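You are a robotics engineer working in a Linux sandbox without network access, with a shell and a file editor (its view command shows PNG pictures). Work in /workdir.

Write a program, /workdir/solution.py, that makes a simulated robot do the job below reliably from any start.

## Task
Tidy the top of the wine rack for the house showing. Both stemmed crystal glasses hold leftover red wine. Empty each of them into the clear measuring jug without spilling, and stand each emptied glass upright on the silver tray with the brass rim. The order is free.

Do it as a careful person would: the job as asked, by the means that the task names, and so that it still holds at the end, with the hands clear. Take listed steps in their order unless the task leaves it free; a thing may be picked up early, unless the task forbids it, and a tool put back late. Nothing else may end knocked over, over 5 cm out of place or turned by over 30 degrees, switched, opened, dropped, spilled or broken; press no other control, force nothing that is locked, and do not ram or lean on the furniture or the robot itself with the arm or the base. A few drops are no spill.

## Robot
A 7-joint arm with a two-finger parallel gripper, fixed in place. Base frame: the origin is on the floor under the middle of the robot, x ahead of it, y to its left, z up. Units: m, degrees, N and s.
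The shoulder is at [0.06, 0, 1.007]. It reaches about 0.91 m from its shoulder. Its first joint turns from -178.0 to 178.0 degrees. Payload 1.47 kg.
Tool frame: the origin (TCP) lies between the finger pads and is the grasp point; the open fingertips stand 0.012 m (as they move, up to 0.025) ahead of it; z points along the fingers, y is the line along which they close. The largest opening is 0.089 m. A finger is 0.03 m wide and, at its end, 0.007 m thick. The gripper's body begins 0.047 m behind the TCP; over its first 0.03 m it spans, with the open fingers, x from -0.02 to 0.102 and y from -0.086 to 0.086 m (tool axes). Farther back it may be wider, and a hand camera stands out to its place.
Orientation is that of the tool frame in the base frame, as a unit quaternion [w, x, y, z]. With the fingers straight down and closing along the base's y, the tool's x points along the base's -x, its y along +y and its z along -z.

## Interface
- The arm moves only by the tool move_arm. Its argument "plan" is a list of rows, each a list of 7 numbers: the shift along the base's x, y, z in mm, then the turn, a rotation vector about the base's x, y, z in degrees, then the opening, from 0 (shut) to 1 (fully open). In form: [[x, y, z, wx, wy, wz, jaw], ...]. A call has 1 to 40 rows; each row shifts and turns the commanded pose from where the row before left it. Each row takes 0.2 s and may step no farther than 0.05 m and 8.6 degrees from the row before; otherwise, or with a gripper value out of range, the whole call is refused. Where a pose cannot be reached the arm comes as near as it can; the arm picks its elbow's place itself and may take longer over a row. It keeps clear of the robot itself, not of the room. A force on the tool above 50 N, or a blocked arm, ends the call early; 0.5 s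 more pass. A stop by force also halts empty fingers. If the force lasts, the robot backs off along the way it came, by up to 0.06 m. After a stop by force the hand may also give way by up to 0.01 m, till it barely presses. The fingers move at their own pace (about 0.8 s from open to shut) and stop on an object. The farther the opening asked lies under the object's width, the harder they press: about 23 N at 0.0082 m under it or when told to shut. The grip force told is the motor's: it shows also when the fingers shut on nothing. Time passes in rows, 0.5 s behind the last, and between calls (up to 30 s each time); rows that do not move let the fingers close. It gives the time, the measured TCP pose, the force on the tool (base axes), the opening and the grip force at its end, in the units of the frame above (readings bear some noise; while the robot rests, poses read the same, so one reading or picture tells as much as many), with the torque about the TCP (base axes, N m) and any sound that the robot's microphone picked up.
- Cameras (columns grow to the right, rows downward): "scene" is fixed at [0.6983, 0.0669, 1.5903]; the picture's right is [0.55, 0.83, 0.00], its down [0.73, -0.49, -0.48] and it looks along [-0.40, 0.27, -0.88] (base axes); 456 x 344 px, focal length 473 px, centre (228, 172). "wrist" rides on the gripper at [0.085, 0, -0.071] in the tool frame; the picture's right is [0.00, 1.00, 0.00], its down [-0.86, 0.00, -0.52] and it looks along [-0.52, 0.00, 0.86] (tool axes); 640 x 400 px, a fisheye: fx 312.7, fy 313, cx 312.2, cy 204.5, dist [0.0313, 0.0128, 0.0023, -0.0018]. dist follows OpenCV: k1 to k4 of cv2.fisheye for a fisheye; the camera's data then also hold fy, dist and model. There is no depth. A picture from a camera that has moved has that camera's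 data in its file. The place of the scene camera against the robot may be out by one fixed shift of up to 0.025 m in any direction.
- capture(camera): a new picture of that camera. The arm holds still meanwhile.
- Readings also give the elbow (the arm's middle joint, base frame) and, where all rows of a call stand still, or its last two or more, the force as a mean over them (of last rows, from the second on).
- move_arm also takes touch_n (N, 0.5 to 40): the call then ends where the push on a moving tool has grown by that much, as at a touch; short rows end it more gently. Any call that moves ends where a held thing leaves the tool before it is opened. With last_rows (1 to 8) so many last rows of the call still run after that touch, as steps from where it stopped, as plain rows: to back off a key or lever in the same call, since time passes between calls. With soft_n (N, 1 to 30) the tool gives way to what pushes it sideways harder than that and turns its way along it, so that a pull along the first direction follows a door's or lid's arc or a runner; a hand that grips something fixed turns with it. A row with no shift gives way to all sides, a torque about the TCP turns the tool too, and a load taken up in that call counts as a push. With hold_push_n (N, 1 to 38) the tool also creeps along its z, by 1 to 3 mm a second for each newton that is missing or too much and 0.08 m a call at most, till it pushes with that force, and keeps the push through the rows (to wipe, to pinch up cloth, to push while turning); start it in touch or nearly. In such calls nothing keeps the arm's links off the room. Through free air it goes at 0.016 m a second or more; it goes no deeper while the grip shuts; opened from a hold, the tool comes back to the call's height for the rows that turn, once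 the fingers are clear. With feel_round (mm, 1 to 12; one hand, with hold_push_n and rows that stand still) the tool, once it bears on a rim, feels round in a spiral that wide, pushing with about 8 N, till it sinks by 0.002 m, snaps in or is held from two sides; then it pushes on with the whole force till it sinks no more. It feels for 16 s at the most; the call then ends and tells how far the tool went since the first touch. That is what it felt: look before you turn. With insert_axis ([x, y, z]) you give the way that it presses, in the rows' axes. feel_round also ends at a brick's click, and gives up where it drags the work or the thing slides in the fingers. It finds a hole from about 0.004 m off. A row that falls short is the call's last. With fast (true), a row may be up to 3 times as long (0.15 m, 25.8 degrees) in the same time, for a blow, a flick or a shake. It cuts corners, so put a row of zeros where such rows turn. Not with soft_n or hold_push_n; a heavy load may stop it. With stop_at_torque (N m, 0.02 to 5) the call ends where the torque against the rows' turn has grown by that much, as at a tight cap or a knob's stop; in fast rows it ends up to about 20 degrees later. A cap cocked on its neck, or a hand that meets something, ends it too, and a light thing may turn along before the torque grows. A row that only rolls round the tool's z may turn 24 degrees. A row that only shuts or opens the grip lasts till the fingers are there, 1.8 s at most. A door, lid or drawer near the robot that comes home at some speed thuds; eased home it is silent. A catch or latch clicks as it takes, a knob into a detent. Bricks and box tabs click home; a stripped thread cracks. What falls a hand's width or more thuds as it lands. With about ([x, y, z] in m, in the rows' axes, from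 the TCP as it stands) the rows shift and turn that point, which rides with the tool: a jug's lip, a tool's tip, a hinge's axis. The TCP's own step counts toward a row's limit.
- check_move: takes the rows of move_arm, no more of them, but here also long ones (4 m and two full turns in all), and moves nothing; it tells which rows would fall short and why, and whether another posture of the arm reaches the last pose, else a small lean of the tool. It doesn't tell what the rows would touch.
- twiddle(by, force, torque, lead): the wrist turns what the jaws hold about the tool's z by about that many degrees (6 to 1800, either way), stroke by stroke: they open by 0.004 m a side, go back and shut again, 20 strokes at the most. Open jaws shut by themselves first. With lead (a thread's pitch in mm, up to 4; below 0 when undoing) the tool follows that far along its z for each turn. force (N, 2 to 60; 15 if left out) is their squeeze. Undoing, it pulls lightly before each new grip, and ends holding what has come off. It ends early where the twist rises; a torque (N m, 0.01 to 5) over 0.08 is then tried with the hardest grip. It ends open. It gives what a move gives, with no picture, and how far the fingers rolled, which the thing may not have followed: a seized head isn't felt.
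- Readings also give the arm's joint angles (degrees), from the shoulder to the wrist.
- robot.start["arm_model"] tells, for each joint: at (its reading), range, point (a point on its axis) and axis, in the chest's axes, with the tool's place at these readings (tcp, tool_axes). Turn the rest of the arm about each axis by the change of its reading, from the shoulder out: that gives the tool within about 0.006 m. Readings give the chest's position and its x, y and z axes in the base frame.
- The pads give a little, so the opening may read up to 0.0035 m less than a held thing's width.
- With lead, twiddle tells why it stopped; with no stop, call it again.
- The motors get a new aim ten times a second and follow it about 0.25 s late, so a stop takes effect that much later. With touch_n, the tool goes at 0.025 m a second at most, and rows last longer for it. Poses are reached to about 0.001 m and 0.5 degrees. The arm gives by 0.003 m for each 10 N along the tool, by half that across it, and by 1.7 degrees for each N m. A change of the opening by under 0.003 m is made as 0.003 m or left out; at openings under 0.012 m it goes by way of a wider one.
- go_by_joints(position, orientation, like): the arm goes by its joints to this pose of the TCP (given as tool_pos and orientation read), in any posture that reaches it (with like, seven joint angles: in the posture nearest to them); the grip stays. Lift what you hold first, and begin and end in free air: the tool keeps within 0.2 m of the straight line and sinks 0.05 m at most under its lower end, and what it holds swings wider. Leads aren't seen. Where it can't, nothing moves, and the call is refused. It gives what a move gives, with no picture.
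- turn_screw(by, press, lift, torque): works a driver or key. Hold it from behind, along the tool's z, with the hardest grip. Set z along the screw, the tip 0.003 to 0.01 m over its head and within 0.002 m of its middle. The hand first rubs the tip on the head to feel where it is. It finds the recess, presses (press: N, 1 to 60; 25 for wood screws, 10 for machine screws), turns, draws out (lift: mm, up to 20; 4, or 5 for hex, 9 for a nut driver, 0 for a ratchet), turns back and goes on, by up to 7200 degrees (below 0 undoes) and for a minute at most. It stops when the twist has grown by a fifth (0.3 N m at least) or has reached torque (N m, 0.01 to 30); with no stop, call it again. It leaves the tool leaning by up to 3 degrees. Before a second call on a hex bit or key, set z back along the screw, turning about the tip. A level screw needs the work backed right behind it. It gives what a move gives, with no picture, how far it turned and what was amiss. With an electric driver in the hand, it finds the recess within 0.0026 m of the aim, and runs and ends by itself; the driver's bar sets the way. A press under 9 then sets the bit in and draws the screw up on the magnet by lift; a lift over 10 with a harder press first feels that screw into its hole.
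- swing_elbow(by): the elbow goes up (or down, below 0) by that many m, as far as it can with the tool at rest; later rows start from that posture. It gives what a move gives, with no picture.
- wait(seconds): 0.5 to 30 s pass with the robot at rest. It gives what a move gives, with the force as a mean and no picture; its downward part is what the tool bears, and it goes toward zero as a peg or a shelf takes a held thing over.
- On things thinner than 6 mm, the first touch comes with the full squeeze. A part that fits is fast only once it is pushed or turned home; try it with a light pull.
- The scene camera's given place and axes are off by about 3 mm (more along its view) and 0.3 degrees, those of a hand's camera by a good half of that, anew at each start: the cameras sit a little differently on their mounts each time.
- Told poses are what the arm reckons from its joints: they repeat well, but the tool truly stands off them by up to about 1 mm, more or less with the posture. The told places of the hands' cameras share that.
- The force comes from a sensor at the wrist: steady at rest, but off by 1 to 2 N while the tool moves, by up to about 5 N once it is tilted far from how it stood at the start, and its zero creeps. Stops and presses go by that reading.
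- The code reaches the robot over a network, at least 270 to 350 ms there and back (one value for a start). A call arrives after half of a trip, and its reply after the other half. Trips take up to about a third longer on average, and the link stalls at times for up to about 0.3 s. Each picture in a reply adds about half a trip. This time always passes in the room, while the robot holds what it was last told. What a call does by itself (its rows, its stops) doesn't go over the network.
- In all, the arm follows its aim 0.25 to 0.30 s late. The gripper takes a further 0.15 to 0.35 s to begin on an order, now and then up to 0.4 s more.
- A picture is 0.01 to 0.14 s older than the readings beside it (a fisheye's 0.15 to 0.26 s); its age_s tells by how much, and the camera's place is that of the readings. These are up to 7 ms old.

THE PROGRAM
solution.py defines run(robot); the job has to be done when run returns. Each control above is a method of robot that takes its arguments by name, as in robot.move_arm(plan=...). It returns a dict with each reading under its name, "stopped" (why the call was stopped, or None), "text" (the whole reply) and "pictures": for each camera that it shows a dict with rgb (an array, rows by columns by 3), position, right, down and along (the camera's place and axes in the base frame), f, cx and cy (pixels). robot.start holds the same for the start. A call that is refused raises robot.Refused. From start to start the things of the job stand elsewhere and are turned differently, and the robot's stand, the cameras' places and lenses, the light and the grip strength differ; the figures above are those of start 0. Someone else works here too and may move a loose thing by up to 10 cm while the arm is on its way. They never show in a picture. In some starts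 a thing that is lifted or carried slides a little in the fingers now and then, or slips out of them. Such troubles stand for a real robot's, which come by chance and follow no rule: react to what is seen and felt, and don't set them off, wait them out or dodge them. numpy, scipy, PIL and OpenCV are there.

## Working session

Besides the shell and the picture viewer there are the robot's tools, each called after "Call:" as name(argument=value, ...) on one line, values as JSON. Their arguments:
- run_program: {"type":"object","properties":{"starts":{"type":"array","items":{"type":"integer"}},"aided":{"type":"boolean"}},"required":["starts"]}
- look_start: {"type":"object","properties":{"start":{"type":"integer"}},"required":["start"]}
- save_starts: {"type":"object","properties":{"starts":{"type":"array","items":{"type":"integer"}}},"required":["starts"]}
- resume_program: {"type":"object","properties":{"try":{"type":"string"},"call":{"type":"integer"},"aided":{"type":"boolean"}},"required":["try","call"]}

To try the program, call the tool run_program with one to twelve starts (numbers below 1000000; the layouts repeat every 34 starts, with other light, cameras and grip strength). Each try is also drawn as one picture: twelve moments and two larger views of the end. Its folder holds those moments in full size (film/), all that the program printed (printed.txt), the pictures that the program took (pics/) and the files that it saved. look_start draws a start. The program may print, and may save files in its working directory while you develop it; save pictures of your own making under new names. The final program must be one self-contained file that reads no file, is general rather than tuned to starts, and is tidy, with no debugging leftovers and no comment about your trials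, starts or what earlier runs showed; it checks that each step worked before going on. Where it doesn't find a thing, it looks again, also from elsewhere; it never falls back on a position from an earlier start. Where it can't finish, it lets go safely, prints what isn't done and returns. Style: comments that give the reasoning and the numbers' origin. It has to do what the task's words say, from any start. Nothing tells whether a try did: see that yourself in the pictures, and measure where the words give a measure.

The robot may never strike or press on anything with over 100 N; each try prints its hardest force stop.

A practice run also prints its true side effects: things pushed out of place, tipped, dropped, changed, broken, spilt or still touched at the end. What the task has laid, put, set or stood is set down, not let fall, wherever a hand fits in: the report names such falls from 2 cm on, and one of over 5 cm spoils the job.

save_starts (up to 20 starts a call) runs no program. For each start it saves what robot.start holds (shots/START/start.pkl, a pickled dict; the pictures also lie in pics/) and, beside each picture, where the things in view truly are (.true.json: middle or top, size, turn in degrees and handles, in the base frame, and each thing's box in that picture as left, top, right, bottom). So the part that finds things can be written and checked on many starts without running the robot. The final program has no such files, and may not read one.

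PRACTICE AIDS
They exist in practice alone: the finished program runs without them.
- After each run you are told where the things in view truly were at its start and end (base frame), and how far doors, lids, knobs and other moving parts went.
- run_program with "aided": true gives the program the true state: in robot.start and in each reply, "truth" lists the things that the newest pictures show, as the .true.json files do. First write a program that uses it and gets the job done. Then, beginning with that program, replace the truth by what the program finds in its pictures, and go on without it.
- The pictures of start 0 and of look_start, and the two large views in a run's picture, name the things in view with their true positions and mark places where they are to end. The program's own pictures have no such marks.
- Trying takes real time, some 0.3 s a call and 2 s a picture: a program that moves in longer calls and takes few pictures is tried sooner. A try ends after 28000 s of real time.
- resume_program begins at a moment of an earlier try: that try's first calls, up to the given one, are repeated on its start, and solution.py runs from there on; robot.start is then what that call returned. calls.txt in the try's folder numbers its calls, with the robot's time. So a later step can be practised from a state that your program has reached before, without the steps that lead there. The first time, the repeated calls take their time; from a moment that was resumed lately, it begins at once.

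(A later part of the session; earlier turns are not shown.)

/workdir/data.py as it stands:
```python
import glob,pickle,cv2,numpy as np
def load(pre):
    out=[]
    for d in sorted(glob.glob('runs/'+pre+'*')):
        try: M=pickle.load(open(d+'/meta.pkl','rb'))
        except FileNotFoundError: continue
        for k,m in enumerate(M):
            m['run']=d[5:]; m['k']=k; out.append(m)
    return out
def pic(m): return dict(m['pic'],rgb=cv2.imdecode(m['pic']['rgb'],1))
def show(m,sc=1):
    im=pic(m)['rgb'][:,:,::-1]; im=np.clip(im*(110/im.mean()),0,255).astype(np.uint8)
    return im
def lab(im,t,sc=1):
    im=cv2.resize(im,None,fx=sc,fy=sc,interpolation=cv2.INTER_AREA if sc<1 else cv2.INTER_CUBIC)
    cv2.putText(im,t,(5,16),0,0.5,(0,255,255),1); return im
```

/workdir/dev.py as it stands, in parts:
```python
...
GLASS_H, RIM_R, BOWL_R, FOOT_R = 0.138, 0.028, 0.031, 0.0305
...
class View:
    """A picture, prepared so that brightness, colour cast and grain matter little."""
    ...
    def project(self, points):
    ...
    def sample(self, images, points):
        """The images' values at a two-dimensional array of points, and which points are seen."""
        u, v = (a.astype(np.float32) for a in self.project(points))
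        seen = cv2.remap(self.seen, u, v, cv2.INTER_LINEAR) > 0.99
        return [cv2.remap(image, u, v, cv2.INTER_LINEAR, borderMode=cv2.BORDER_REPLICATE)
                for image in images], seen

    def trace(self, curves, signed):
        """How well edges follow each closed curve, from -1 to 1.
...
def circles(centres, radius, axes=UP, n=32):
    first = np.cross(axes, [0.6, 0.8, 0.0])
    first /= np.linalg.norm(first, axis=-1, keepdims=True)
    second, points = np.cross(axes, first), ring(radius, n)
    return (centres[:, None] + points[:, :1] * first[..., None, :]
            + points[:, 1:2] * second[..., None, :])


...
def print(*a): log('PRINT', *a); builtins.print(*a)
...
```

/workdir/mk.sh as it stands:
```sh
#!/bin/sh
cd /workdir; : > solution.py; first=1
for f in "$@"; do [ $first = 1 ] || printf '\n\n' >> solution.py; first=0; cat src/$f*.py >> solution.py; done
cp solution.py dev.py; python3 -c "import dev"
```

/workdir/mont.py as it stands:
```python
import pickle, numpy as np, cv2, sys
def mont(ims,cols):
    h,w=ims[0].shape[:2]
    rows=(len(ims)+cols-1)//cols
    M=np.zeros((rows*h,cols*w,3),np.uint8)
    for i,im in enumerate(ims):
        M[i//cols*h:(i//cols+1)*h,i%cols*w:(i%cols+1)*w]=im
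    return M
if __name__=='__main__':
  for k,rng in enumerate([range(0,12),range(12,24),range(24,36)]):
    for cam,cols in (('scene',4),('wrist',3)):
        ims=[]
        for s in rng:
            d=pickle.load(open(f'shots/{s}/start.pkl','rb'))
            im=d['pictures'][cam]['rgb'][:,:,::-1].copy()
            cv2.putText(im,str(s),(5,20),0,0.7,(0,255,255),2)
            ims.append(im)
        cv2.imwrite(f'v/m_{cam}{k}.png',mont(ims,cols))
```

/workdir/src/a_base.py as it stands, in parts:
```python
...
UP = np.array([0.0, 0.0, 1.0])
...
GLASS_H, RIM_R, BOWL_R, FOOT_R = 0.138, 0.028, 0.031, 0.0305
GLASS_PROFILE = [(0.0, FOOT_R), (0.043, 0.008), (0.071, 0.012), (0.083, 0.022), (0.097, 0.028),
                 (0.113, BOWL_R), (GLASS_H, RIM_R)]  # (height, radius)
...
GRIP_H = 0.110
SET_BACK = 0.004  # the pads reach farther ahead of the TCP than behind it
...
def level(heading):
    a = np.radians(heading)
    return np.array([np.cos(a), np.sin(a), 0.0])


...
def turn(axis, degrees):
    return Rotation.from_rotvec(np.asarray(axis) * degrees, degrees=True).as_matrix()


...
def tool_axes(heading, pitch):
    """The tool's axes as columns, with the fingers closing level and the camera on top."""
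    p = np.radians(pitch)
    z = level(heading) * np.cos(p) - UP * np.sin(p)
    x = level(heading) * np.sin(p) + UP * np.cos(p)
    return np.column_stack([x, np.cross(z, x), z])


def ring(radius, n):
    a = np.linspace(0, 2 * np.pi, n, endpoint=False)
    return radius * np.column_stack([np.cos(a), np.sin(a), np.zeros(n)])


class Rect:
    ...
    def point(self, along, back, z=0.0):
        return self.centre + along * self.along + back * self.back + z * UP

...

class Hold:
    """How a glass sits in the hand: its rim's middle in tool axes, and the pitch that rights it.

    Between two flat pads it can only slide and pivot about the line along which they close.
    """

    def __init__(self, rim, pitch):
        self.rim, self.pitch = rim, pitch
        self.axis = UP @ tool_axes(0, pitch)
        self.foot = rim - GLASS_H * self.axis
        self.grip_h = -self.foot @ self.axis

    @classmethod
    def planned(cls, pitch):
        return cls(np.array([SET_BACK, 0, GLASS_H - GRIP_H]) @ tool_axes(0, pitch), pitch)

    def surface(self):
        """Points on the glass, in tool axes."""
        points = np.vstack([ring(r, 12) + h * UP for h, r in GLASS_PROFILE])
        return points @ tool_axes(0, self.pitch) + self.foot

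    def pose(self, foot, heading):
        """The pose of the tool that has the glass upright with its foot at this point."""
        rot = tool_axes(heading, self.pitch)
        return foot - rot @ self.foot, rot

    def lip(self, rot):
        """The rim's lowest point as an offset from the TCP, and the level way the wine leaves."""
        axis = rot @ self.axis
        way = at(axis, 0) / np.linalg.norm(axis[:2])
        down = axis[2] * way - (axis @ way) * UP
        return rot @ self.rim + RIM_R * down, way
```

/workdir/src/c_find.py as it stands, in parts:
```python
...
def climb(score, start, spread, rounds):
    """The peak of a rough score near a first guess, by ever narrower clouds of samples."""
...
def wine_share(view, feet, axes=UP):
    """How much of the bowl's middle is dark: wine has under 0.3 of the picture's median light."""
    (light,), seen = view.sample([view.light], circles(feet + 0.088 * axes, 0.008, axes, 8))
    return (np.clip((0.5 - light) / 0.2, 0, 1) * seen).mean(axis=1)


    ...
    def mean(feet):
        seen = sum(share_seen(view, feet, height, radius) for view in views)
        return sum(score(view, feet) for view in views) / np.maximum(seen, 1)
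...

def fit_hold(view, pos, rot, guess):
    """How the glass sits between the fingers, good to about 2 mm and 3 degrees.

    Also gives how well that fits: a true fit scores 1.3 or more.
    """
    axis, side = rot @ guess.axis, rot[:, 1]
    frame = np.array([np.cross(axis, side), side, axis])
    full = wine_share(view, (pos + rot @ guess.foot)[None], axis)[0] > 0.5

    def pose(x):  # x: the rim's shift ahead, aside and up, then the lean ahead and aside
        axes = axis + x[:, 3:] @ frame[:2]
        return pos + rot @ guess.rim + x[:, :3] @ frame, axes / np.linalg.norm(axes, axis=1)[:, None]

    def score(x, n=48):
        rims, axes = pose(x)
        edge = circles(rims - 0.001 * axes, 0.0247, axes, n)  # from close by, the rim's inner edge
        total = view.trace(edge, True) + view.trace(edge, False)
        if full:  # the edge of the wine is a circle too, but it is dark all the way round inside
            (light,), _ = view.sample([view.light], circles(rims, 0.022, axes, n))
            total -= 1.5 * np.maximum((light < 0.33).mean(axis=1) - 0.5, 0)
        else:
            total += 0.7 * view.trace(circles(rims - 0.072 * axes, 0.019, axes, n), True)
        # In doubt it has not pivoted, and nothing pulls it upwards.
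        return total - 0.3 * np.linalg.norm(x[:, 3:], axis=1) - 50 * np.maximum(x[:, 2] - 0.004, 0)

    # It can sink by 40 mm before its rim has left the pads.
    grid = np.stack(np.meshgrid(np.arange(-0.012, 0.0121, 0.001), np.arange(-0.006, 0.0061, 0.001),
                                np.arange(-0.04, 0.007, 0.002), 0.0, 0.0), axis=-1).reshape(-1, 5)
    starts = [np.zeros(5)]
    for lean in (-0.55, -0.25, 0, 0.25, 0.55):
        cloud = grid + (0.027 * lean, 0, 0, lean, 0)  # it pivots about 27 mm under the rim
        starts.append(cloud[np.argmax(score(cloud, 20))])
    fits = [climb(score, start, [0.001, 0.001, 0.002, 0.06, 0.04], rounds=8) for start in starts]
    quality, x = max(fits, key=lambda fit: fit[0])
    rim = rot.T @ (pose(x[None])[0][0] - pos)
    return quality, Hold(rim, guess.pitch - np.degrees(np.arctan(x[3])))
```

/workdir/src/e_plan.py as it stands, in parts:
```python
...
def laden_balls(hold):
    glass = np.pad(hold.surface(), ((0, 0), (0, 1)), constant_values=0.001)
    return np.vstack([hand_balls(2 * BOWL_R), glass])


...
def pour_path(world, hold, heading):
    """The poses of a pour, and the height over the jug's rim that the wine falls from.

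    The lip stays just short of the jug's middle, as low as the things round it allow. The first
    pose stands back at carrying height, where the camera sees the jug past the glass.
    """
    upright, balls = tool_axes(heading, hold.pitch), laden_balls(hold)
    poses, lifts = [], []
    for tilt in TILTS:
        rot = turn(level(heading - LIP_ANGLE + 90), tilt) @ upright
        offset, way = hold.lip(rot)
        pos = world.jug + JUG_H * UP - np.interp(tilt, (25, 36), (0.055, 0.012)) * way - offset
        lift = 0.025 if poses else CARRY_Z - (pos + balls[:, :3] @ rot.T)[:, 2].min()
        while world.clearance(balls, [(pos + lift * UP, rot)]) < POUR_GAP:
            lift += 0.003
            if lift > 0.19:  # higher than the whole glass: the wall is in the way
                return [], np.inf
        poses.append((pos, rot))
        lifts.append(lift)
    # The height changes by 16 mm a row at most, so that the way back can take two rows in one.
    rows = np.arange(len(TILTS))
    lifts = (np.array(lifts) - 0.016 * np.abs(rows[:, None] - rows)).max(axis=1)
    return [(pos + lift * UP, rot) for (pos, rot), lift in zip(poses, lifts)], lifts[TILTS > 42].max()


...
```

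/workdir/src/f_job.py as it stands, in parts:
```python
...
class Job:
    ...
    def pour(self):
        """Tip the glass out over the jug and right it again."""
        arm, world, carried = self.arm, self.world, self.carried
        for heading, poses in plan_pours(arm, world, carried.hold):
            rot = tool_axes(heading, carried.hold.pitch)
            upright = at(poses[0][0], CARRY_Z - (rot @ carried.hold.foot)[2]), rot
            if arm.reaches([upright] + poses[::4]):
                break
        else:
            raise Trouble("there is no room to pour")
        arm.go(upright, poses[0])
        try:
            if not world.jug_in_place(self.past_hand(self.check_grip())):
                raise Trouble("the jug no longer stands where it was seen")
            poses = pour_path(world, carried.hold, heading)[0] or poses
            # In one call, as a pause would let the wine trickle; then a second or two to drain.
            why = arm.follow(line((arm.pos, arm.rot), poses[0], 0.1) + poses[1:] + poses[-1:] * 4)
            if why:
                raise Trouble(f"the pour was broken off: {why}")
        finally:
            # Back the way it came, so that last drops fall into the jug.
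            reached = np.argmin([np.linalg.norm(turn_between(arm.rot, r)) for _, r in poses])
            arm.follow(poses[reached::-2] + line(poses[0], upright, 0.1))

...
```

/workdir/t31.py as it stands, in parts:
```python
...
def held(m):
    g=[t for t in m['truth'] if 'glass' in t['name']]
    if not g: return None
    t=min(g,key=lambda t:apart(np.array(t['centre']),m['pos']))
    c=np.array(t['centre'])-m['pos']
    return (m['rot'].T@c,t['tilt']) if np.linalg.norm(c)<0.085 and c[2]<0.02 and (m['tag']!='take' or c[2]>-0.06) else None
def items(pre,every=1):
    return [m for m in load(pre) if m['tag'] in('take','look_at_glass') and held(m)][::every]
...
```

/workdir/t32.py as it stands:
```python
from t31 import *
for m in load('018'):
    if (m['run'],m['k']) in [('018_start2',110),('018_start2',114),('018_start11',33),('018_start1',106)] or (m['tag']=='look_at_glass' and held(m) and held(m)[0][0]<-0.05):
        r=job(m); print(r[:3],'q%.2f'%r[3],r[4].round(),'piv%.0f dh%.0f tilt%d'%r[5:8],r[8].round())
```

View /workdir/v/a.png

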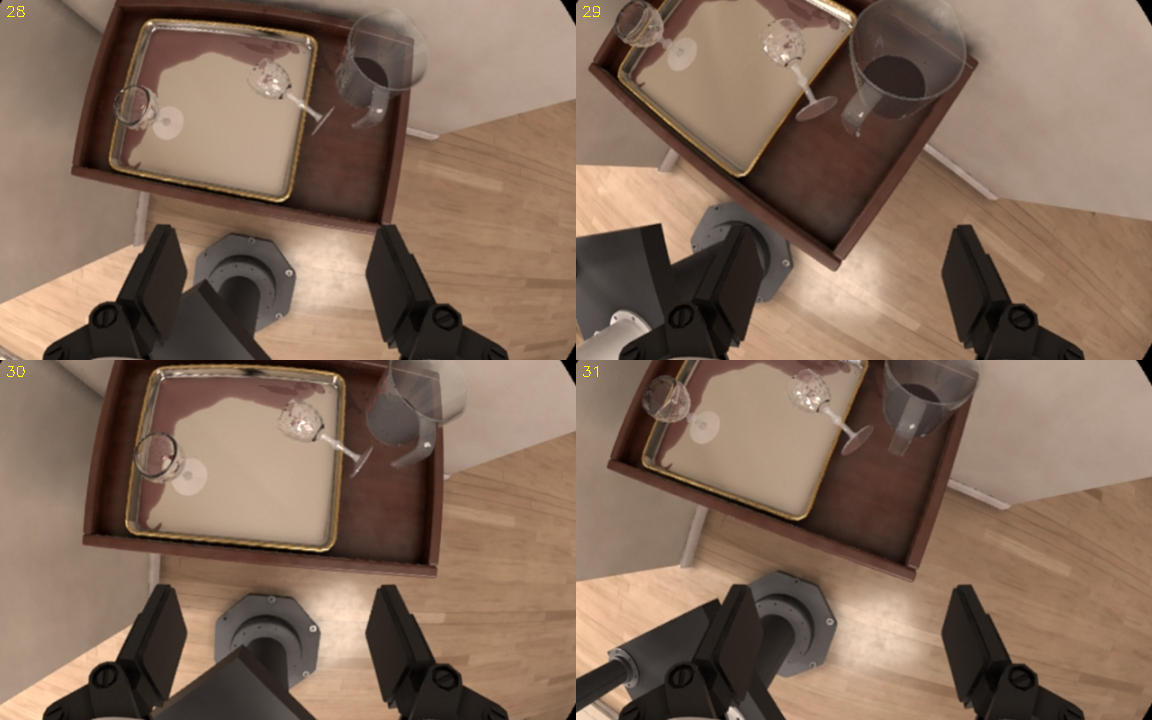

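```bash
cd /workdir
python3 - <<'EOF'
s=open('/workdir/src/a_base.py').read()
old=s[s.index("class Hold:"):s.index("    def lip(self, rot):")]
new='''class Hold:
    """How a glass sits in the hand: its rim's middle in tool axes, and the hand's pitch and roll
    at which it is upright. Its round bowl can turn either way between the pads."""

    def __init__(self, rim, pitch, roll=0.0):
        self.rim, self.pitch, self.roll = rim, pitch, roll
        self.axis = UP @ self.upright(0)
        self.foot = rim - GLASS_H * self.axis
        self.grip_h = -self.foot @ self.axis

    @classmethod
    def planned(cls, pitch):
        return cls(np.array([SET_BACK, 0, GLASS_H - GRIP_H]) @ tool_axes(0, pitch), pitch)

    def upright(self, heading):
        return turn(level(heading), self.roll) @ tool_axes(heading, self.pitch)

    def surface(self):
        """Points on the glass, in tool axes."""
        points = np.vstack([ring(r, 12) + h * UP for h, r in GLASS_PROFILE])
        return points @ self.upright(0) + self.foot

    def pose(self, foot, heading):
        """The pose of the tool that has the glass upright with its foot at this point."""
        rot = self.upright(heading)
        return foot - rot @ self.foot, rot

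'''
s=s.replace(old,new); open('/workdir/src/a_base.py','w').write(s)
s=open('/workdir/src/c_find.py').read()
s=s.replace('''    axis, side = rot @ guess.axis, rot[:, 1]
    frame = np.array([np.cross(axis, side), side, axis])
''','''    frame = guess.upright(0) @ rot.T  # as rows: ahead, aside and up, as the guess has the glass
    axis = frame[2]
''')
s=s.replace('''    rim = rot.T @ (pose(x[None])[0][0] - pos)
    return quality, Hold(rim, guess.pitch - np.degrees(np.arctan(x[3])))''','''    rim, (ahead, aside) = rot.T @ (pose(x[None])[0][0] - pos), np.degrees(np.arctan(x[3:]))
    return quality, Hold(rim, guess.pitch - ahead, guess.roll + aside)''')
open('/workdir/src/c_find.py','w').write(s)
s=open('/workdir/src/e_plan.py').read()
s=s.replace("upright, balls = tool_axes(heading, hold.pitch), laden_balls(hold)","upright, balls = hold.upright(heading), laden_balls(hold)")
open('/workdir/src/e_plan.py','w').write(s)
s=open('/workdir/src/f_job.py').read()
s=s.replace("rot = tool_axes(heading, carried.hold.pitch)","rot = carried.hold.upright(heading)")
open('/workdir/src/f_job.py','w').write(s)
EOF
./mk.sh a_ b_ c_ d_ e_ f_ z_ && cat > t34.py <<'EOF'
from t31 import *
def job2(m):
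    true,tilt=held(m); p0=Hold.planned(25); v=View(pic(m))
    q,h=dev.fit_hold(v,m['pos'],m['rot'],p0)
    full=wine_share(v,(m['pos']+m['rot']@p0.foot)[None],m['rot']@p0.axis)[0]>0.5
    return m['run'],m['k'],m['tag'][:4],int(full),true[1]*1e3,h.roll,h.rim[1]*1e3,(h.foot+0.069*h.axis)[1]*1e3,h.pitch-25,tilt,np.degrees(np.arccos((m['rot']@h.axis)[2]))
if __name__=='__main__':
    cv2.setNumThreads(1)
    I=[m for r in ('019_start11','019_start31','019_start25','019_start24') for m in items(r)]
    for r in Pool(2).map(job2,I): print('%s %d %s full%d truey%.0f roll%.1f rimy%.1f cy%.1f piv%.1f tilt %d / %.0f'%r)
EOF
python3 t34.py
```

```text
019_start11 3 take full1 truey3 roll-1.5 rimy-0.1 cy-1.9 piv0.1 tilt 0 / 2
019_start11 4 look full1 truey1 roll-0.2 rimy-2.7 cy-3.0 piv0.4 tilt 3 / 1
019_start11 8 take full1 truey3 roll-0.6 rimy0.4 cy-0.3 piv1.9 tilt 4 / 2
019_start11 9 look full1 truey1 roll1.2 rimy-3.3 cy-1.8 piv-0.8 tilt 2 / 2
019_start11 10 look full1 truey6 roll4.5 rimy-4.4 cy1.1 piv-1.6 tilt 7 / 5
019_start11 11 look full1 truey6 roll4.8 rimy-3.6 cy2.1 piv0.7 tilt 18 / 20
019_start11 12 look full1 truey6 roll3.5 rimy-3.0 cy1.3 piv0.5 tilt 7 / 3
019_start11 13 look full1 truey6 roll4.0 rimy-4.8 cy0.1 piv-0.4 tilt 7 / 4
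019_start11 17 take full1 truey3 roll-1.1 rimy0.5 cy-0.8 piv-0.1 tilt 0 / 1
019_start11 18 look full1 truey1 roll1.0 rimy-2.9 cy-1.8 piv-1.0 tilt 2 / 1
019_start11 19 look full1 truey1 roll1.0 rimy-2.8 cy-1.5 piv-1.4 tilt 2 / 2
019_start11 20 look full1 truey1 roll0.1 rimy-1.9 cy-1.8 piv-1.5 tilt 23 / 25
019_start11 21 look full0 truey6 roll6.4 rimy-3.2 cy4.5 piv6.8 tilt 9 / 9
019_start11 22 look full0 truey6 roll2.5 rimy-4.4 cy-1.4 piv-1.9 tilt 8 / 10
019_start11 26 take full1 truey3 roll-1.0 rimy2.2 cy1.0 piv0.4 tilt 0 / 1
019_start11 27 look full1 truey2 roll-0.1 rimy-1.9 cy-2.0 piv-0.4 tilt 2 / 0
019_start31 3 take full1 truey-1 roll-1.2 rimy-0.1 cy-1.5 piv-1.3 tilt 0 / 2
019_start31 4 look full1 truey-1 roll-0.8 rimy1.0 cy-0.0 piv-0.8 tilt 1 / 1
019_start31 5 look full1 truey-1 roll-0.3 rimy0.8 cy0.4 piv-0.9 tilt 1 / 1
019_start31 6 look full1 truey-0 roll-0.4 rimy0.2 cy-0.3 piv1.2 tilt 25 / 25
019_start31 7 look full0 truey2 roll1.4 rimy0.4 cy2.0 piv-0.2 tilt 2 / 1
019_start31 8 look full0 truey1 roll1.4 rimy0.8 cy2.5 piv0.3 tilt 2 / 2
019_start31 12 take full1 truey1 roll-0.1 rimy0.6 cy0.4 piv-0.1 tilt 0 / 0
019_start31 13 look full1 truey-0 roll-1.8 rimy0.3 cy-1.8 piv-1.5 tilt 0 / 2
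019_start31 14 look full1 truey0 roll-2.3 rimy0.9 cy-1.9 piv-0.9 tilt 0 / 2
019_start31 15 look full1 truey-0 roll0.8 rimy-0.4 cy0.5 piv0.4 tilt 25 / 24
019_start31 16 look full0 truey3 roll3.8 rimy-1.0 cy3.6 piv1.6 tilt 5 / 4
019_start31 17 look full0 truey5 roll-0.0 rimy0.0 cy-0.0 piv-4.8 tilt 8 / 5
019_start25 3 take full1 truey2 roll-0.3 rimy0.4 cy-0.0 piv-1.0 tilt 0 / 1
019_start25 4 look full1 truey-0 roll-0.3 rimy-0.6 cy-0.9 piv-1.8 tilt 0 / 2
019_start25 5 look full1 truey0 roll0.9 rimy-0.7 cy0.4 piv-2.4 tilt 0 / 3
019_start25 6 look full1 truey-1 roll-2.3 rimy-1.1 cy-3.8 piv-1.3 tilt 25 / 28
019_start25 7 look full0 truey0 roll0.4 rimy-1.8 cy-1.4 piv1.2 tilt 0 / 1
019_start25 8 look full0 truey-0 roll-2.8 rimy-0.7 cy-4.1 piv-2.5 tilt 0 / 4
019_start25 12 take full1 truey4 roll1.1 rimy2.9 cy4.2 piv-0.6 tilt 0 / 1
019_start25 13 look full1 truey2 roll1.8 rimy-1.5 cy0.6 piv-0.6 tilt 2 / 2
019_start25 14 look full1 truey0 roll1.2 rimy-2.2 cy-0.8 piv-0.2 tilt 2 / 1
019_start25 15 look full1 truey2 roll0.7 rimy-1.7 cy-0.9 piv-1.9 tilt 21 / 25
019_start25 16 look full0 truey3 roll4.8 rimy-3.1 cy2.6 piv-3.0 tilt 3 / 6
019_start25 17 look full0 truey5 roll5.6 rimy-2.5 cy4.2 piv-2.7 tilt 5 / 6
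019_start24 3 take full1 truey0 roll0.0 rimy0.3 cy0.3 piv-1.5 tilt 0 / 1
019_start24 4 look full1 truey-0 roll-0.7 rimy0.5 cy-0.3 piv-1.6 tilt 1 / 2
019_start24 5 look full1 truey-0 roll-0.9 rimy0.5 cy-0.7 piv-2.3 tilt 1 / 3
019_start24 6 look full1 truey-0 roll-2.8 rimy0.3 cy-3.1 piv-0.3 tilt 25 / 28
019_start24 7 look full0 truey-0 roll-0.1 rimy-0.9 cy-1.0 piv0.6 tilt 1 / 1
019_start24 8 look full0 truey-0 roll-0.6 rimy1.0 cy0.3 piv0.9 tilt 0 / 1
019_start24 12 take full1 truey0 roll-0.2 rimy0.5 cy0.2 piv-0.5 tilt 0 / 0
019_start24 13 look full1 truey-1 roll0.1 rimy0.5 cy0.6 piv-2.0 tilt 0 / 2
019_start24 14 look full1 truey-0 roll0.2 rimy0.4 cy0.6 piv-1.3 tilt 0 / 1
019_start24 15 look full1 truey0 roll-1.5 rimy-0.1 cy-1.8 piv0.8 tilt 25 / 26
019_start24 16 look full0 truey0 roll0.0 rimy-0.1 cy-0.1 piv-0.3 tilt 0 / 0
019_start24 17 look full0 truey0 roll-0.7 rimy0.8 cy0.0 piv-0.0 tilt 0 / 1
```

```bash
cd /workdir && cat > t35.py <<'EOF'
from t31 import *
from mont import mont
ims=[]
for a in sys.argv[1:]:
    run,k=a.split(':'); m=[m for m in load(run) if m['run']==run][int(k)]
    v=View(pic(m)); q,h=dev.fit_hold(v,m['pos'],m['rot'],Hold.planned(25)); ax=m['rot']@h.axis; f=m['pos']+m['rot']@h.foot
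    im=cv2.resize(show(m)[130:340,200:420],None,fx=2,fy=2,interpolation=cv2.INTER_CUBIC)
    for hh,r in ((0.137,0.0247),(0.066,0.019),(0.003,FOOT_R)):
        u,w=v.project(circles((f+hh*ax)[None],r,ax,12))
        for x,y in zip(u[0],w[0]): cv2.circle(im,(int((x-200)*2+.5),int((y-130)*2+.5)),1,(0,255,0),-1)
    ims.append(lab(im,a+' p%.0f r%.0f'%(h.pitch-25,h.roll)))
cv2.imwrite('v/a.png',mont(ims,3))
EOF
python3 t35.py 019_start11:21 019_start11:22 019_start31:16 019_start31:17 019_start25:8 019_start25:17
```

```text
(no output)
```

View /workdir/v/a.png

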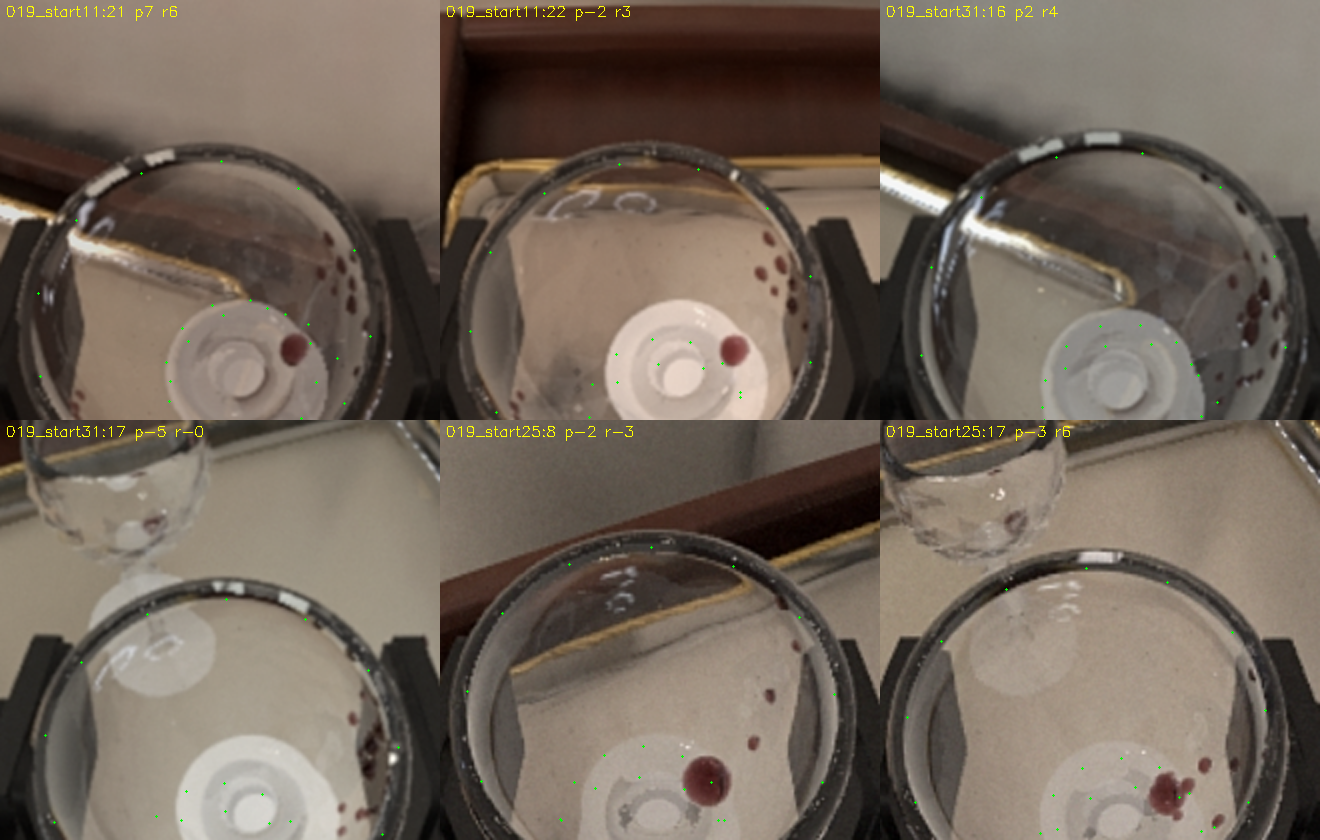

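```bash
cd /workdir && cat > t36.py <<'EOF'
from t31 import *
def job2(m):
    true,tilt=held(m); p0=Hold.planned(25); v=View(pic(m))
    q,h=dev.fit_hold(v,m['pos'],m['rot'],p0)
    if wine_share(v,(m['pos']+m['rot']@p0.foot)[None],m['rot']@p0.axis)[0]>0.5 or tilt>1: return None
    ax=m['rot']@p0.axis; rim=m['pos']+m['rot']@h.rim
    out=[]
    for depth,radii in ((0.135,np.arange(0.008,0.034,0.001)),):
        for r in radii:
            offs=np.stack(np.meshgrid(np.arange(-.012,.0121,.001),np.arange(-.012,.0121,.001),0),-1).reshape(-1,3)
            s=v.trace(circles(rim-depth*ax+offs,r,ax,48),True); out.append((s.max(),s.min(),*(offs[s.argmax()]@m['rot'])[:2]))
    return np.array(out)
if __name__=='__main__':
    cv2.setNumThreads(1)
    I=[m for m in items('019') if m['tag']!='take' and m['k'] in(7,8,16,17)]
    R=np.array([r for r in Pool(2).map(job2,I) if r is not None]); print(len(R))
    for i,r in enumerate(range(8,34)): print(r,'max',np.percentile(R[:,i,0],[10,50]).round(2),'min',np.percentile(R[:,i,1],[50]).round(2),(1e3*np.median(R[:,i,2:],0)).round(1),(1e3*R[:,i,2:].std(0)).round(1))
EOF
python3 t36.py
```

```text
31
8 max [0.37 0.46] min [-0.37] [3.9 0.2] [3.6 7.3]
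9 max [0.37 0.41] min [-0.36] [-1.5  2. ] [2.7 7.4]
10 max [0.42 0.47] min [-0.38] [2.1 0.3] [2.5 7.7]
11 max [0.4  0.45] min [-0.43] [-1.   0.7] [2.6 9.1]
12 max [0.33 0.42] min [-0.41] [ -1.6 -10.6] [ 1.  10.7]
13 max [0.32 0.38] min [-0.37] [ -1.6 -10.8] [ 1.9 11.4]
14 max [0.31 0.36] min [-0.37] [0.2 4.3] [ 2.4 11.7]
15 max [0.35 0.38] min [-0.38] [4.5 2.8] [2.4 8.8]
16 max [0.36 0.41] min [-0.37] [2.7 3.2] [2.4 8.2]
17 max [0.36 0.4 ] min [-0.33] [1.8 3. ] [1.8 9. ]
18 max [0.37 0.41] min [-0.31] [2. 3.] [1.8 8.2]
19 max [0.37 0.43] min [-0.28] [1.5 6.3] [1.8 7.6]
20 max [0.33 0.4 ] min [-0.26] [1.8 5.6] [1.8 7.7]
21 max [0.33 0.41] min [-0.23] [3.1 5.1] [1.4 7.2]
22 max [0.33 0.43] min [-0.22] [2.9 4. ] [0.6 6.9]
23 max [0.35 0.41] min [-0.24] [ 2.7 -4.2] [1.  5.4]
24 max [0.33 0.4 ] min [-0.24] [3.3 1. ] [1.5 4.5]
25 max [0.34 0.42] min [-0.22] [3.7 0.6] [1.4 2.8]
26 max [0.39 0.49] min [-0.26] [ 4.  -0.1] [1.7 0.9]
27 max [0.48 0.57] min [-0.25] [ 5.4 -0.2] [1.5 0.9]
28 max [0.5  0.59] min [-0.23] [ 5.3 -0.2] [0.6 0.9]
29 max [0.47 0.6 ] min [-0.22] [5.1 0. ] [1.  1.3]
30 max [0.42 0.52] min [-0.21] [4.9 1.3] [1.1 2.6]
31 max [0.32 0.49] min [-0.2] [4.9 2.8] [1.3 3.4]
32 max [0.23 0.42] min [-0.21] [4.7 3.8] [2.  4.1]
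33 max [0.24 0.33] min [-0.21] [4.6 4.8] [1.9 4.7]
```

```bash
cd /workdir && python3 - <<'EOF'
s=open('/workdir/src/c_find.py').read()
old=s[s.index("def fit_hold("):]
new='''def fit_hold(view, pos, rot, guess):
    """How the glass sits between the fingers, good to about 2 mm and 3 degrees.

    Also gives how well that fits: a true fit scores 1.3 or more.
    """
    frame = guess.upright(0) @ rot.T  # its rows: ahead, aside and up, as the guess has the glass
    full = wine_share(view, (pos + rot @ guess.foot)[None], frame[2])[0] > 0.5

    def pose(x):  # x: the rim's shift ahead, aside and up, then the lean ahead and aside
        axes = frame[2] + x[:, 3:] @ frame[:2]
        axes /= np.linalg.norm(axes, axis=1, keepdims=True)
        return pos + rot @ guess.rim + x[:, :3] @ frame, axes

    def score(x, n=48):
        rims, axes = pose(x)
        edge = circles(rims - 0.001 * axes, 0.0247, axes, n)  # from close by, the rim's inner edge
        total = view.trace(edge, True) + view.trace(edge, False)
        if full:  # the edge of the wine is a circle too, but it is dark all the way round inside
            (light,), _ = view.sample([view.light], circles(rims, 0.022, axes, n))
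            total -= 1.5 * np.maximum((light < 0.33).mean(axis=1) - 0.5, 0)
        else:  # the foot shows through an empty bowl as a pale disc
            total += view.trace(circles(rims - 0.135 * axes, 0.0283, axes, n), True)
        # In doubt it has not turned, and nothing pulls it upwards.
        return total - 0.3 * np.linalg.norm(x[:, 3:], axis=1) - 50 * np.maximum(x[:, 2] - 0.004, 0)

    def best(*ranges, spread):
        grid = np.stack(np.meshgrid(*ranges), axis=-1).reshape(-1, 5)
        return climb(score, grid[np.argmax(score(grid, 20))], spread, rounds=8)

    # First the rim, which can sink by 40 mm before it leaves the pads; then the lean.
    across, down = np.arange(-0.015, 0.0151, 0.001), np.arange(-0.04, 0.007, 0.002)
    _, x = best(across, across[8:-8], down, 0.0, 0.0, spread=[0.001, 0.001, 0.002, 0.06, 0.04])
    leans = np.arange(-0.45, 0.451, 0.01)
    quality, x = best(*x[:3], leans, leans[25:-25], spread=[0.001, 0.001, 0.001, 0.01, 0.01])
    rim, (ahead, aside) = rot.T @ (pose(x[None])[0][0] - pos), np.degrees(np.arctan(x[3:]))
    return quality, Hold(rim, guess.pitch - ahead, guess.roll + aside)
'''
s=s.replace(old,new); open('/workdir/src/c_find.py','w').write(s)
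EOF
./mk.sh a_ b_ c_ d_ e_ f_ z_ && time python3 t34.py | grep -v 'full1.*tilt [012] '; python3 t32.py; time python3 t31.py 018 4 v;  python3 t31.py 019 1 v
```

```text
019_start11 4 look full1 truey1 roll-0.3 rimy-2.7 cy-3.1 piv-0.0 tilt 3 / 0
019_start11 8 take full1 truey3 roll-0.3 rimy0.3 cy-0.0 piv2.0 tilt 4 / 2
019_start11 10 look full1 truey6 roll4.9 rimy-4.4 cy1.5 piv-1.8 tilt 7 / 5
019_start11 11 look full1 truey6 roll5.2 rimy-3.7 cy2.6 piv0.4 tilt 18 / 20
019_start11 12 look full1 truey6 roll3.7 rimy-3.0 cy1.4 piv0.6 tilt 7 / 3
019_start11 13 look full1 truey6 roll4.0 rimy-4.7 cy0.1 piv-0.5 tilt 7 / 4
019_start11 20 look full1 truey1 roll0.0 rimy-1.9 cy-1.8 piv-1.5 tilt 23 / 25
019_start11 21 look full0 truey6 roll4.8 rimy-3.2 cy2.5 piv8.9 tilt 9 / 10
019_start11 22 look full0 truey6 roll4.6 rimy-4.9 cy0.6 piv8.8 tilt 8 / 5
019_start31 6 look full1 truey-0 roll-0.2 rimy0.2 cy-0.1 piv1.4 tilt 25 / 25
019_start31 7 look full0 truey2 roll1.0 rimy0.1 cy1.3 piv6.4 tilt 2 / 6
019_start31 8 look full0 truey1 roll1.1 rimy0.6 cy1.9 piv6.1 tilt 2 / 6
019_start31 15 look full1 truey-0 roll0.1 rimy-0.3 cy-0.2 piv-0.1 tilt 25 / 25
019_start31 16 look full0 truey3 roll2.3 rimy-0.8 cy2.0 piv7.6 tilt 5 / 8
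019_start31 17 look full0 truey5 roll1.7 rimy-0.2 cy1.8 piv1.5 tilt 8 / 2
019_start25 6 look full1 truey-1 roll-1.9 rimy-1.2 cy-3.5 piv-1.1 tilt 25 / 27
019_start25 7 look full0 truey0 roll0.9 rimy-1.9 cy-0.8 piv-0.4 tilt 0 / 1
019_start25 8 look full0 truey-0 roll0.3 rimy-0.9 cy-0.6 piv5.5 tilt 0 / 6
019_start25 15 look full1 truey2 roll0.9 rimy-1.8 cy-0.7 piv-1.6 tilt 21 / 24
019_start25 16 look full0 truey3 roll3.5 rimy-2.8 cy1.4 piv-0.1 tilt 3 / 3
019_start25 17 look full0 truey5 roll3.5 rimy-2.3 cy2.0 piv5.1 tilt 5 / 6
019_start24 6 look full1 truey-0 roll-2.6 rimy0.3 cy-2.8 piv-0.3 tilt 25 / 27
019_start24 7 look full0 truey-0 roll-0.1 rimy-0.7 cy-0.9 piv4.8 tilt 1 / 5
019_start24 8 look full0 truey-0 roll-0.3 rimy0.6 cy0.2 piv5.1 tilt 0 / 5
019_start24 15 look full1 truey0 roll-1.4 rimy-0.1 cy-1.8 piv0.4 tilt 25 / 26
019_start24 16 look full0 truey0 roll0.1 rimy-0.3 cy-0.1 piv5.3 tilt 0 / 5
019_start24 17 look full0 truey0 roll-0.1 rimy0.6 cy0.4 piv5.5 tilt 0 / 5
('018_start0', 105, 'look') q1.62 [ 2. -6. -7.] piv-1 dh25 tilt2 [-24.   2.  20.]
('018_start0', 125, 'look') q1.64 [ 1. -6. -8.] piv-2 dh22 tilt1 [-22.   1.  15.]
('018_start0', 135, 'look') q1.66 [ 1. -5. -7.] piv-1 dh17 tilt1 [-18.   1.  11.]
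('018_start1', 68, 'look') q1.29 [  8.  -1. -11.] piv-2 dh16 tilt1 [-26.   1.   9.]
('018_start1', 106, 'look') q1.50 [ 2. -2. -6.] piv-2 dh2 tilt7 [-6.  5.  2.]
('018_start1', 133, 'look') q1.32 [  1. -11.  -2.] piv2 dh17 tilt8 [-20.   6.   3.]
('018_start11', 33, 'take') q1.67 [ 1. -5. -5.] piv-1 dh-3 tilt0 [ 0.  3. -1.]
('018_start11', 43, 'look') q1.69 [ 1. -3. -7.] piv-2 dh15 tilt1 [-16.   0.  11.]
('018_start11', 88, 'look') q1.57 [ 1. -5. -6.] piv2 dh28 tilt9 [-26.   7.  19.]
('018_start11', 120, 'look') q1.60 [ 2. -5. -8.] piv2 dh29 tilt4 [-24.  -1.  28.]
('018_start2', 24, 'look') q1.69 [ 2. -1. -4.] piv-1 dh20 tilt0 [-21.  -1.  12.]
('018_start2', 110, 'take') q1.46 [ 2. -3. -2.] piv-0 dh-2 tilt0 [-0.  1. -0.]
('018_start2', 114, 'take') q1.45 [ 1. -1. -3.] piv-1 dh-2 tilt0 [-0.  2.  1.]
('018_start22', 9, 'look') q1.68 [ 3. -3. -5.] piv-3 dh28 tilt3 [-25.   2.  26.]
('018_start22', 61, 'look') q1.75 [ 3. -2. -5.] piv-2 dh19 tilt1 [-22.   2.   9.]
('018_start22', 98, 'look') q1.75 [ 2. -2. -4.] piv-3 dh14 tilt0 [-17.   0.   6.]
018_start0 24 bias [-0.2 -2.7 -5.8] err50/90/max [0.7 1.  1.5] q [1.48 1.54] piv [-1.5 -0.7 -0.1]
018_start1 24 bias [ 2.9 -1.5  1. ] err50/90/max [1.  2.5 7. ] q [1.34 1.54] piv [-0.1  2.   3.4]
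     106 look q1.50 [-1. -1. -7.] piv-2 dh2 tilt7 [-6.  5.  2.]
018_start11 18 bias [ 0.3 -3.5 -5.3] err50/90/max [0.6 1.3 1.4] q [1.61 1.73] piv [-2.2 -1.5  0. ]
018_start2 22 bias [ 1.4 -0.8 -2.7] err50/90/max [0.6 1.3 1.6] q [1.43 1.7 ] piv [-1.5 -0.8  0.1]
018_start22 25 bias [ 1.8 -1.4 -2.9] err50/90/max [0.5 1.2 1.7] q [1.7  1.78] piv [-1.8 -1.2 -0.7]
018_start6 26 bias [-1.4  1.1 -4.9] err50/90/max [0.5 0.8 1. ] q [1.69 1.73] piv [-2.  -1.4 -0.8]
019_start11 16 bias [ 0.7 -3.7 -4.9] err50/90/max [1.4 4.6 5.3] q [1.48 1.72] piv [-1.6 -0.2  8.9]
     4 look q1.48 [ 1. -0. -5.] piv-0 dh33 tilt3 [-27.   1.  33.]
019_start17 12 bias [-0.1 -1.3  0.1] err50/90/max [0.8 6.3 9.2] q [1.58 1.71] piv [-2.4 -0.5  5.8]
     16 look q1.58 [-0.  2.  7.] piv6 dh3 tilt1 [-1. -0. -2.]
     17 look q2.12 [ 2. -2.  9.] piv6 dh3 tilt1 [-1.  1. -2.]
019_start23 14 bias [ 1.8  2.2 -3.6] err50/90/max [ 1.5  6.  12.9] q [1.3 1.7] piv [-1.4  0.2  5.7]
     7 look q2.06 [ 2. -1.  5.] piv6 dh-1 tilt1 [-1.  0.  1.]
     8 look q1.30 [-7.  0. 11.] piv1 dh9 tilt1 [-1. -0.  2.]
     21 look q2.17 [2. 0. 6.] piv5 dh-1 tilt1 [ 0. -2.  1.]
     22 look q2.17 [ 1. -1.  5.] piv6 dh-2 tilt1 [ 1. -1.  1.]
019_start24 12 bias [ 1.9  0.  -3.7] err50/90/max [1.4 6.7 6.9] q [1.62 1.79] piv [-2.2 -0.5  5.4]
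     7 look q2.17 [ 1. -1.  6.] piv5 dh-1 tilt1 [ 0. -0.  1.]
     8 look q2.30 [1. 0. 7.] piv5 dh-1 tilt0 [ 0. -0.  1.]
     16 look q2.08 [ 1. -0.  7.] piv5 dh-1 tilt0 [1. 0. 2.]
     17 look q2.13 [2. 0. 6.] piv6 dh-2 tilt0 [1. 0. 2.]
019_start25 12 bias [ 1.3 -1.3 -3. ] err50/90/max [0.7 5.1 6.5] q [1.64 1.73] piv [-2.  -0.8  5.2]
     8 look q1.95 [3. 1. 6.] piv5 dh-2 tilt0 [ 1. -0.  1.]
     17 look q2.08 [ 1. -1.  5.] piv5 dh1 tilt5 [-2.  5.  0.]
019_start26 12 bias [ 1.3  1.2 -0.4] err50/90/max [1.1 5.8 6. ] q [1.54 1.68] piv [-0.5  0.1  5.3]
     7 look q2.09 [1. 0. 6.] piv5 dh1 tilt0 [-1. -0. -0.]
     8 look q2.10 [ 1. -0.  5.] piv5 dh1 tilt0 [-0. -0. -1.]
     16 look q2.09 [ 0. -1.  6.] piv5 dh1 tilt1 [-1.  1. -2.]
019_start27 12 bias [ 2.2  0.8 -2.8] err50/90/max [2.  5.9 6.5] q [1.45 1.66] piv [-1.6 -0.3  5.9]
     7 look q2.03 [ 2. -0.  6.] piv6 dh-1 tilt1 [-1.  1. -0.]
     8 look q1.78 [-0. -1.  6.] piv5 dh-1 tilt1 [1. 0. 0.]
     17 look q1.89 [-1. -0.  6.] piv5 dh1 tilt3 [-1. -2.  0.]
019_start28 18 bias [ 1.3  1.  -1.9] err50/90/max [0.7 6.  8.5] q [1.61 1.73] piv [-1.9 -0.9  5.8]
     17 look q2.16 [ 0. -0.  8.] piv6 dh4 tilt3 [-2. -2. -1.]
     25 look q2.32 [2. 1. 6.] piv6 dh-0 tilt2 [-1.  0. -2.]
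     26 look q2.40 [ 2. -0.  5.] piv6 dh-1 tilt2 [-1.  1. -2.]
019_start29 12 bias [ 0.2  0.9 -2.6] err50/90/max [1.3 7.3 7.4] q [1.51 1.69] piv [-1.7 -0.7  5.2]
     7 look q2.16 [ 2. -0.  7.] piv5 dh1 tilt1 [-0. -1. -0.]
     8 look q2.08 [1. 0. 6.] piv5 dh1 tilt0 [ 0. -0.  0.]
     16 look q2.19 [ 1. -1.  7.] piv5 dh1 tilt0 [-1. -1. -2.]
019_start30 12 bias [ 1.2  1.1 -2.9] err50/90/max [ 1.1  6.4 25.3] q [1.41 1.73] piv [-1.   0.1  5. ]
     7 look q2.11 [ 2. -1.  6.] piv5 dh-1 tilt1 [-0.  0. -1.]
     8 look q1.41 [-8.  0. 24.] piv0 dh15 tilt0 [-0. -0. -1.]
     16 look q2.22 [ 2. -1.  6.] piv5 dh0 tilt1 [-1. -0.  0.]
     17 look q2.37 [1. 1. 5.] piv5 dh-0 tilt1 [ 0. -1.  0.]
019_start31 12 bias [ 2.2 -0.1 -1.9] err50/90/max [1.  5.6 6.1] q [1.66 1.75] piv [-1.3  0.   6.9]
     7 look q2.34 [ 2. -0.  6.] piv6 dh1 tilt2 [-2.  2. -0.]
     16 look q2.29 [ 2. -1.  5.] piv8 dh0 tilt5 [-1.  3.  1.]
019_start32 12 bias [ 1.2 -0.3 -2.2] err50/90/max [0.8 6.8 9.8] q [1.64 1.75] piv [-1.3 -0.5  5.1]
     8 look q2.20 [ 1. -1. 10.] piv5 dh2 tilt0 [0. 0. 0.]
     16 look q2.14 [ 1. -0.  6.] piv5 dh-1 tilt1 [-1.  0. -2.]
     17 look q2.18 [1. 1. 7.] piv5 dh0 tilt0 [-1. -0. -2.]
real	0m14.275s
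user	0m21.840s
sys	0m1.457s

real	0m32.076s
user	0m54.350s
sys	0m2.642s
```

```bash
cd /workdir && python3 - <<'EOF'
s=open('/workdir/src/c_find.py').read()
s=s.replace('''        else:  # the foot shows through an empty bowl as a pale disc
            total += view.trace(circles(rims - 0.135 * axes, 0.0283, axes, n), True)''','''        else:  # the bottom of an empty bowl shows as a pale disc
            total += view.trace(circles(rims - 0.072 * axes, 0.020, axes, n), True)''')
old=s[s.index("    def best(*ranges, spread):"):s.index("    rim, (ahead, aside)")]
new='''    def best(*ranges):
        grid = np.stack(np.meshgrid(*ranges), axis=-1).reshape(-1, 5)
        return climb(score, grid[np.argmax(score(grid, 20))], [1e-3, 1e-3, 2e-3, 0.02, 0.02], 6)

    # First the rim, which can sink by 40 mm before it leaves the pads; then the lean. The rim has
    # several edges, which pass for it at other depths, so each 8 mm of depth gets its own try.
    shifts, leans, fits = np.arange(-0.015, 0.0151, 0.001), np.arange(-0.44, 0.45, 0.02), []
    for depths in np.arange(-0.042, 0.005, 0.002).reshape(-1, 4):
        _, x = best(shifts, shifts[8:-8], depths, 0.0, 0.0)
        fits.append(best(*x[:3], leans, leans[12:-12]))
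    quality, x = max(fits, key=lambda fit: fit[0])
'''
s=s.replace(old,new); open('/workdir/src/c_find.py','w').write(s)
EOF
./mk.sh a_ b_ c_ d_ e_ f_ z_ && time python3 t34.py | grep -v 'full1'; python3 t32.py | cut -c1-70; time python3 t31.py 018 4 v;  python3 t31.py 019 1 v
```

```text
019_start11 21 look full0 truey6 roll3.9 rimy-2.8 cy1.8 piv-0.9 tilt 9 / 3
019_start11 22 look full0 truey6 roll7.3 rimy-5.2 cy3.7 piv5.3 tilt 8 / 8
019_start31 7 look full0 truey2 roll1.1 rimy0.3 cy1.6 piv1.6 tilt 2 / 2
019_start31 8 look full0 truey1 roll1.1 rimy0.7 cy2.1 piv1.1 tilt 2 / 2
019_start31 16 look full0 truey3 roll0.9 rimy2.1 cy3.2 piv3.3 tilt 5 / 4
019_start31 17 look full0 truey5 roll1.9 rimy-0.3 cy2.1 piv-3.7 tilt 8 / 4
019_start25 7 look full0 truey0 roll0.0 rimy-1.8 cy-1.8 piv-0.0 tilt 0 / 0
019_start25 8 look full0 truey-0 roll1.1 rimy-1.1 cy0.3 piv-0.0 tilt 0 / 1
019_start25 16 look full0 truey3 roll3.4 rimy-2.7 cy1.4 piv-0.0 tilt 3 / 3
019_start25 17 look full0 truey5 roll5.1 rimy-2.4 cy3.7 piv0.1 tilt 5 / 5
019_start24 7 look full0 truey-0 roll-0.2 rimy-0.8 cy-1.1 piv-0.8 tilt 1 / 1
019_start24 8 look full0 truey-0 roll-0.9 rimy1.0 cy-0.1 piv-0.3 tilt 0 / 1
019_start24 16 look full0 truey0 roll0.4 rimy-0.2 cy0.3 piv-0.2 tilt 0 / 0
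019_start24 17 look full0 truey0 roll-0.3 rimy0.7 cy0.4 piv-0.3 tilt 0 / 1
('018_start0', 105, 'look') q1.62 [ 2. -5. -7.] piv-0 dh25 tilt2 [-24.
('018_start0', 125, 'look') q1.64 [ 1. -6. -8.] piv-2 dh22 tilt1 [-22.
('018_start0', 135, 'look') q1.66 [ 1. -5. -7.] piv-1 dh18 tilt1 [-18.
('018_start1', 68, 'look') q1.40 [ 5. -6.  4.] piv5 dh26 tilt1 [-26.  
('018_start1', 106, 'look') q1.49 [ 2. -3. -6.] piv-2 dh2 tilt7 [-6.  
('018_start1', 133, 'look') q1.32 [  1. -11.  -3.] piv1 dh17 tilt8 [-2
('018_start11', 33, 'take') q1.67 [ 1. -5. -6.] piv-1 dh-3 tilt0 [ 0. 
('018_start11', 43, 'look') q1.69 [ 1. -4. -7.] piv-2 dh15 tilt1 [-16.
('018_start11', 88, 'look') q1.57 [ 1. -5. -6.] piv3 dh28 tilt9 [-26. 
('018_start11', 120, 'look') q1.59 [ 2. -5. -7.] piv2 dh30 tilt4 [-24.
('018_start2', 24, 'look') q1.69 [ 2. -0. -5.] piv-2 dh20 tilt0 [-21. 
('018_start2', 110, 'take') q1.46 [ 2. -3. -2.] piv-0 dh-2 tilt0 [-0. 
('018_start2', 114, 'take') q1.45 [ 2. -1. -2.] piv0 dh-2 tilt0 [-0.  
('018_start22', 9, 'look') q1.68 [ 3. -2. -5.] piv-3 dh28 tilt3 [-25. 
('018_start22', 61, 'look') q1.75 [ 3. -2. -5.] piv-2 dh18 tilt1 [-22.
('018_start22', 98, 'look') q1.74 [ 2. -2. -5.] piv-3 dh14 tilt0 [-17.
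018_start0 24 bias [-0.3 -2.6 -5.7] err50/90/max [0.5 1.2 1.4] q [1.48 1.54] piv [-1.5 -0.9 -0. ]
018_start1 24 bias [ 2.9 -1.1  0.8] err50/90/max [0.9 2.7 6.8] q [1.33 1.53] piv [-0.4  2.   3.6]
     106 look q1.49 [-1. -2. -7.] piv-2 dh2 tilt7 [-6.  5.  2.]
018_start11 18 bias [ 0.3 -3.8 -5.3] err50/90/max [0.8 1.6 2.1] q [1.6  1.72] piv [-2.4 -1.4 -0. ]
018_start2 22 bias [ 1.3 -1.1 -2.7] err50/90/max [0.5 1.1 1.3] q [1.43 1.7 ] piv [-1.9 -0.8 -0.2]
018_start22 25 bias [ 1.8 -1.5 -3.1] err50/90/max [0.7 1.3 1.4] q [1.7  1.78] piv [-2.1 -1.2 -0.6]
018_start6 26 bias [-1.4  1.  -5. ] err50/90/max [0.5 0.9 1.2] q [1.69 1.72] piv [-2.  -1.4 -0.9]
019_start11 16 bias [ 0.6 -3.6 -5.4] err50/90/max [1.3 3.4 6.2] q [1.48 1.72] piv [-1.5 -0.3  2.6]
     21 look q1.85 [-3. -1. -6.] piv-1 dh5 tilt9 [-4.  6.  8.]
019_start17 12 bias [ 0.  -1.9  0.1] err50/90/max [0.8 2.8 3.8] q [1.63 1.72] piv [-2.3 -0.5  0.4]
019_start23 14 bias [ 1.7  1.7 -4.4] err50/90/max [0.7 1.6 2.3] q [1.61 1.71] piv [-1.6 -0.3  0.9]
019_start24 12 bias [ 1.5  0.1 -3.9] err50/90/max [0.7 1.6 1.6] q [1.61 1.78] piv [-2.3 -0.6  0.3]
019_start25 12 bias [ 1.3 -1.2 -2.8] err50/90/max [0.8 1.7 2.5] q [1.64 1.72] piv [-1.9 -0.4  0.1]
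019_start26 12 bias [ 0.6  1.  -1. ] err50/90/max [0.7 1.4 2. ] q [1.54 1.67] piv [-0.7 -0.   0.9]
019_start27 12 bias [ 2.2  0.9 -3.3] err50/90/max [1.  2.3 2.6] q [1.45 1.65] piv [-1.8 -0.3  1.4]
019_start28 18 bias [ 1.3  0.7 -1.8] err50/90/max [0.7 1.4 2. ] q [1.61 1.72] piv [-1.9 -0.7  0.9]
019_start29 12 bias [ 0.   0.9 -2.8] err50/90/max [0.8 1.9 2.5] q [1.5  1.69] piv [-1.6 -0.8  0. ]
019_start30 12 bias [ 0.9  0.9 -3.2] err50/90/max [0.5 1.3 1.4] q [1.69 1.74] piv [-1.  -0.5  0. ]
019_start31 12 bias [ 2.1  0.  -2.4] err50/90/max [1.  7.4 8.4] q [1.66 1.74] piv [-2.5 -0.5  2.4]
     16 look q1.73 [-4. -0.  7.] piv3 dh6 tilt5 [-1.  3.  1.]
     17 look q2.05 [-3. -3. -8.] piv-4 dh4 tilt8 [-6.  5.  3.]
019_start32 12 bias [ 1.  -0.3 -1.9] err50/90/max [0.6 1.3 1.8] q [1.64 1.75] piv [-1.2 -0.6  0.2]
real	0m28.514s
user	0m47.801s
sys	0m0.872s

real	1m5.344s
user	1m52.083s
sys	0m2.131s
```

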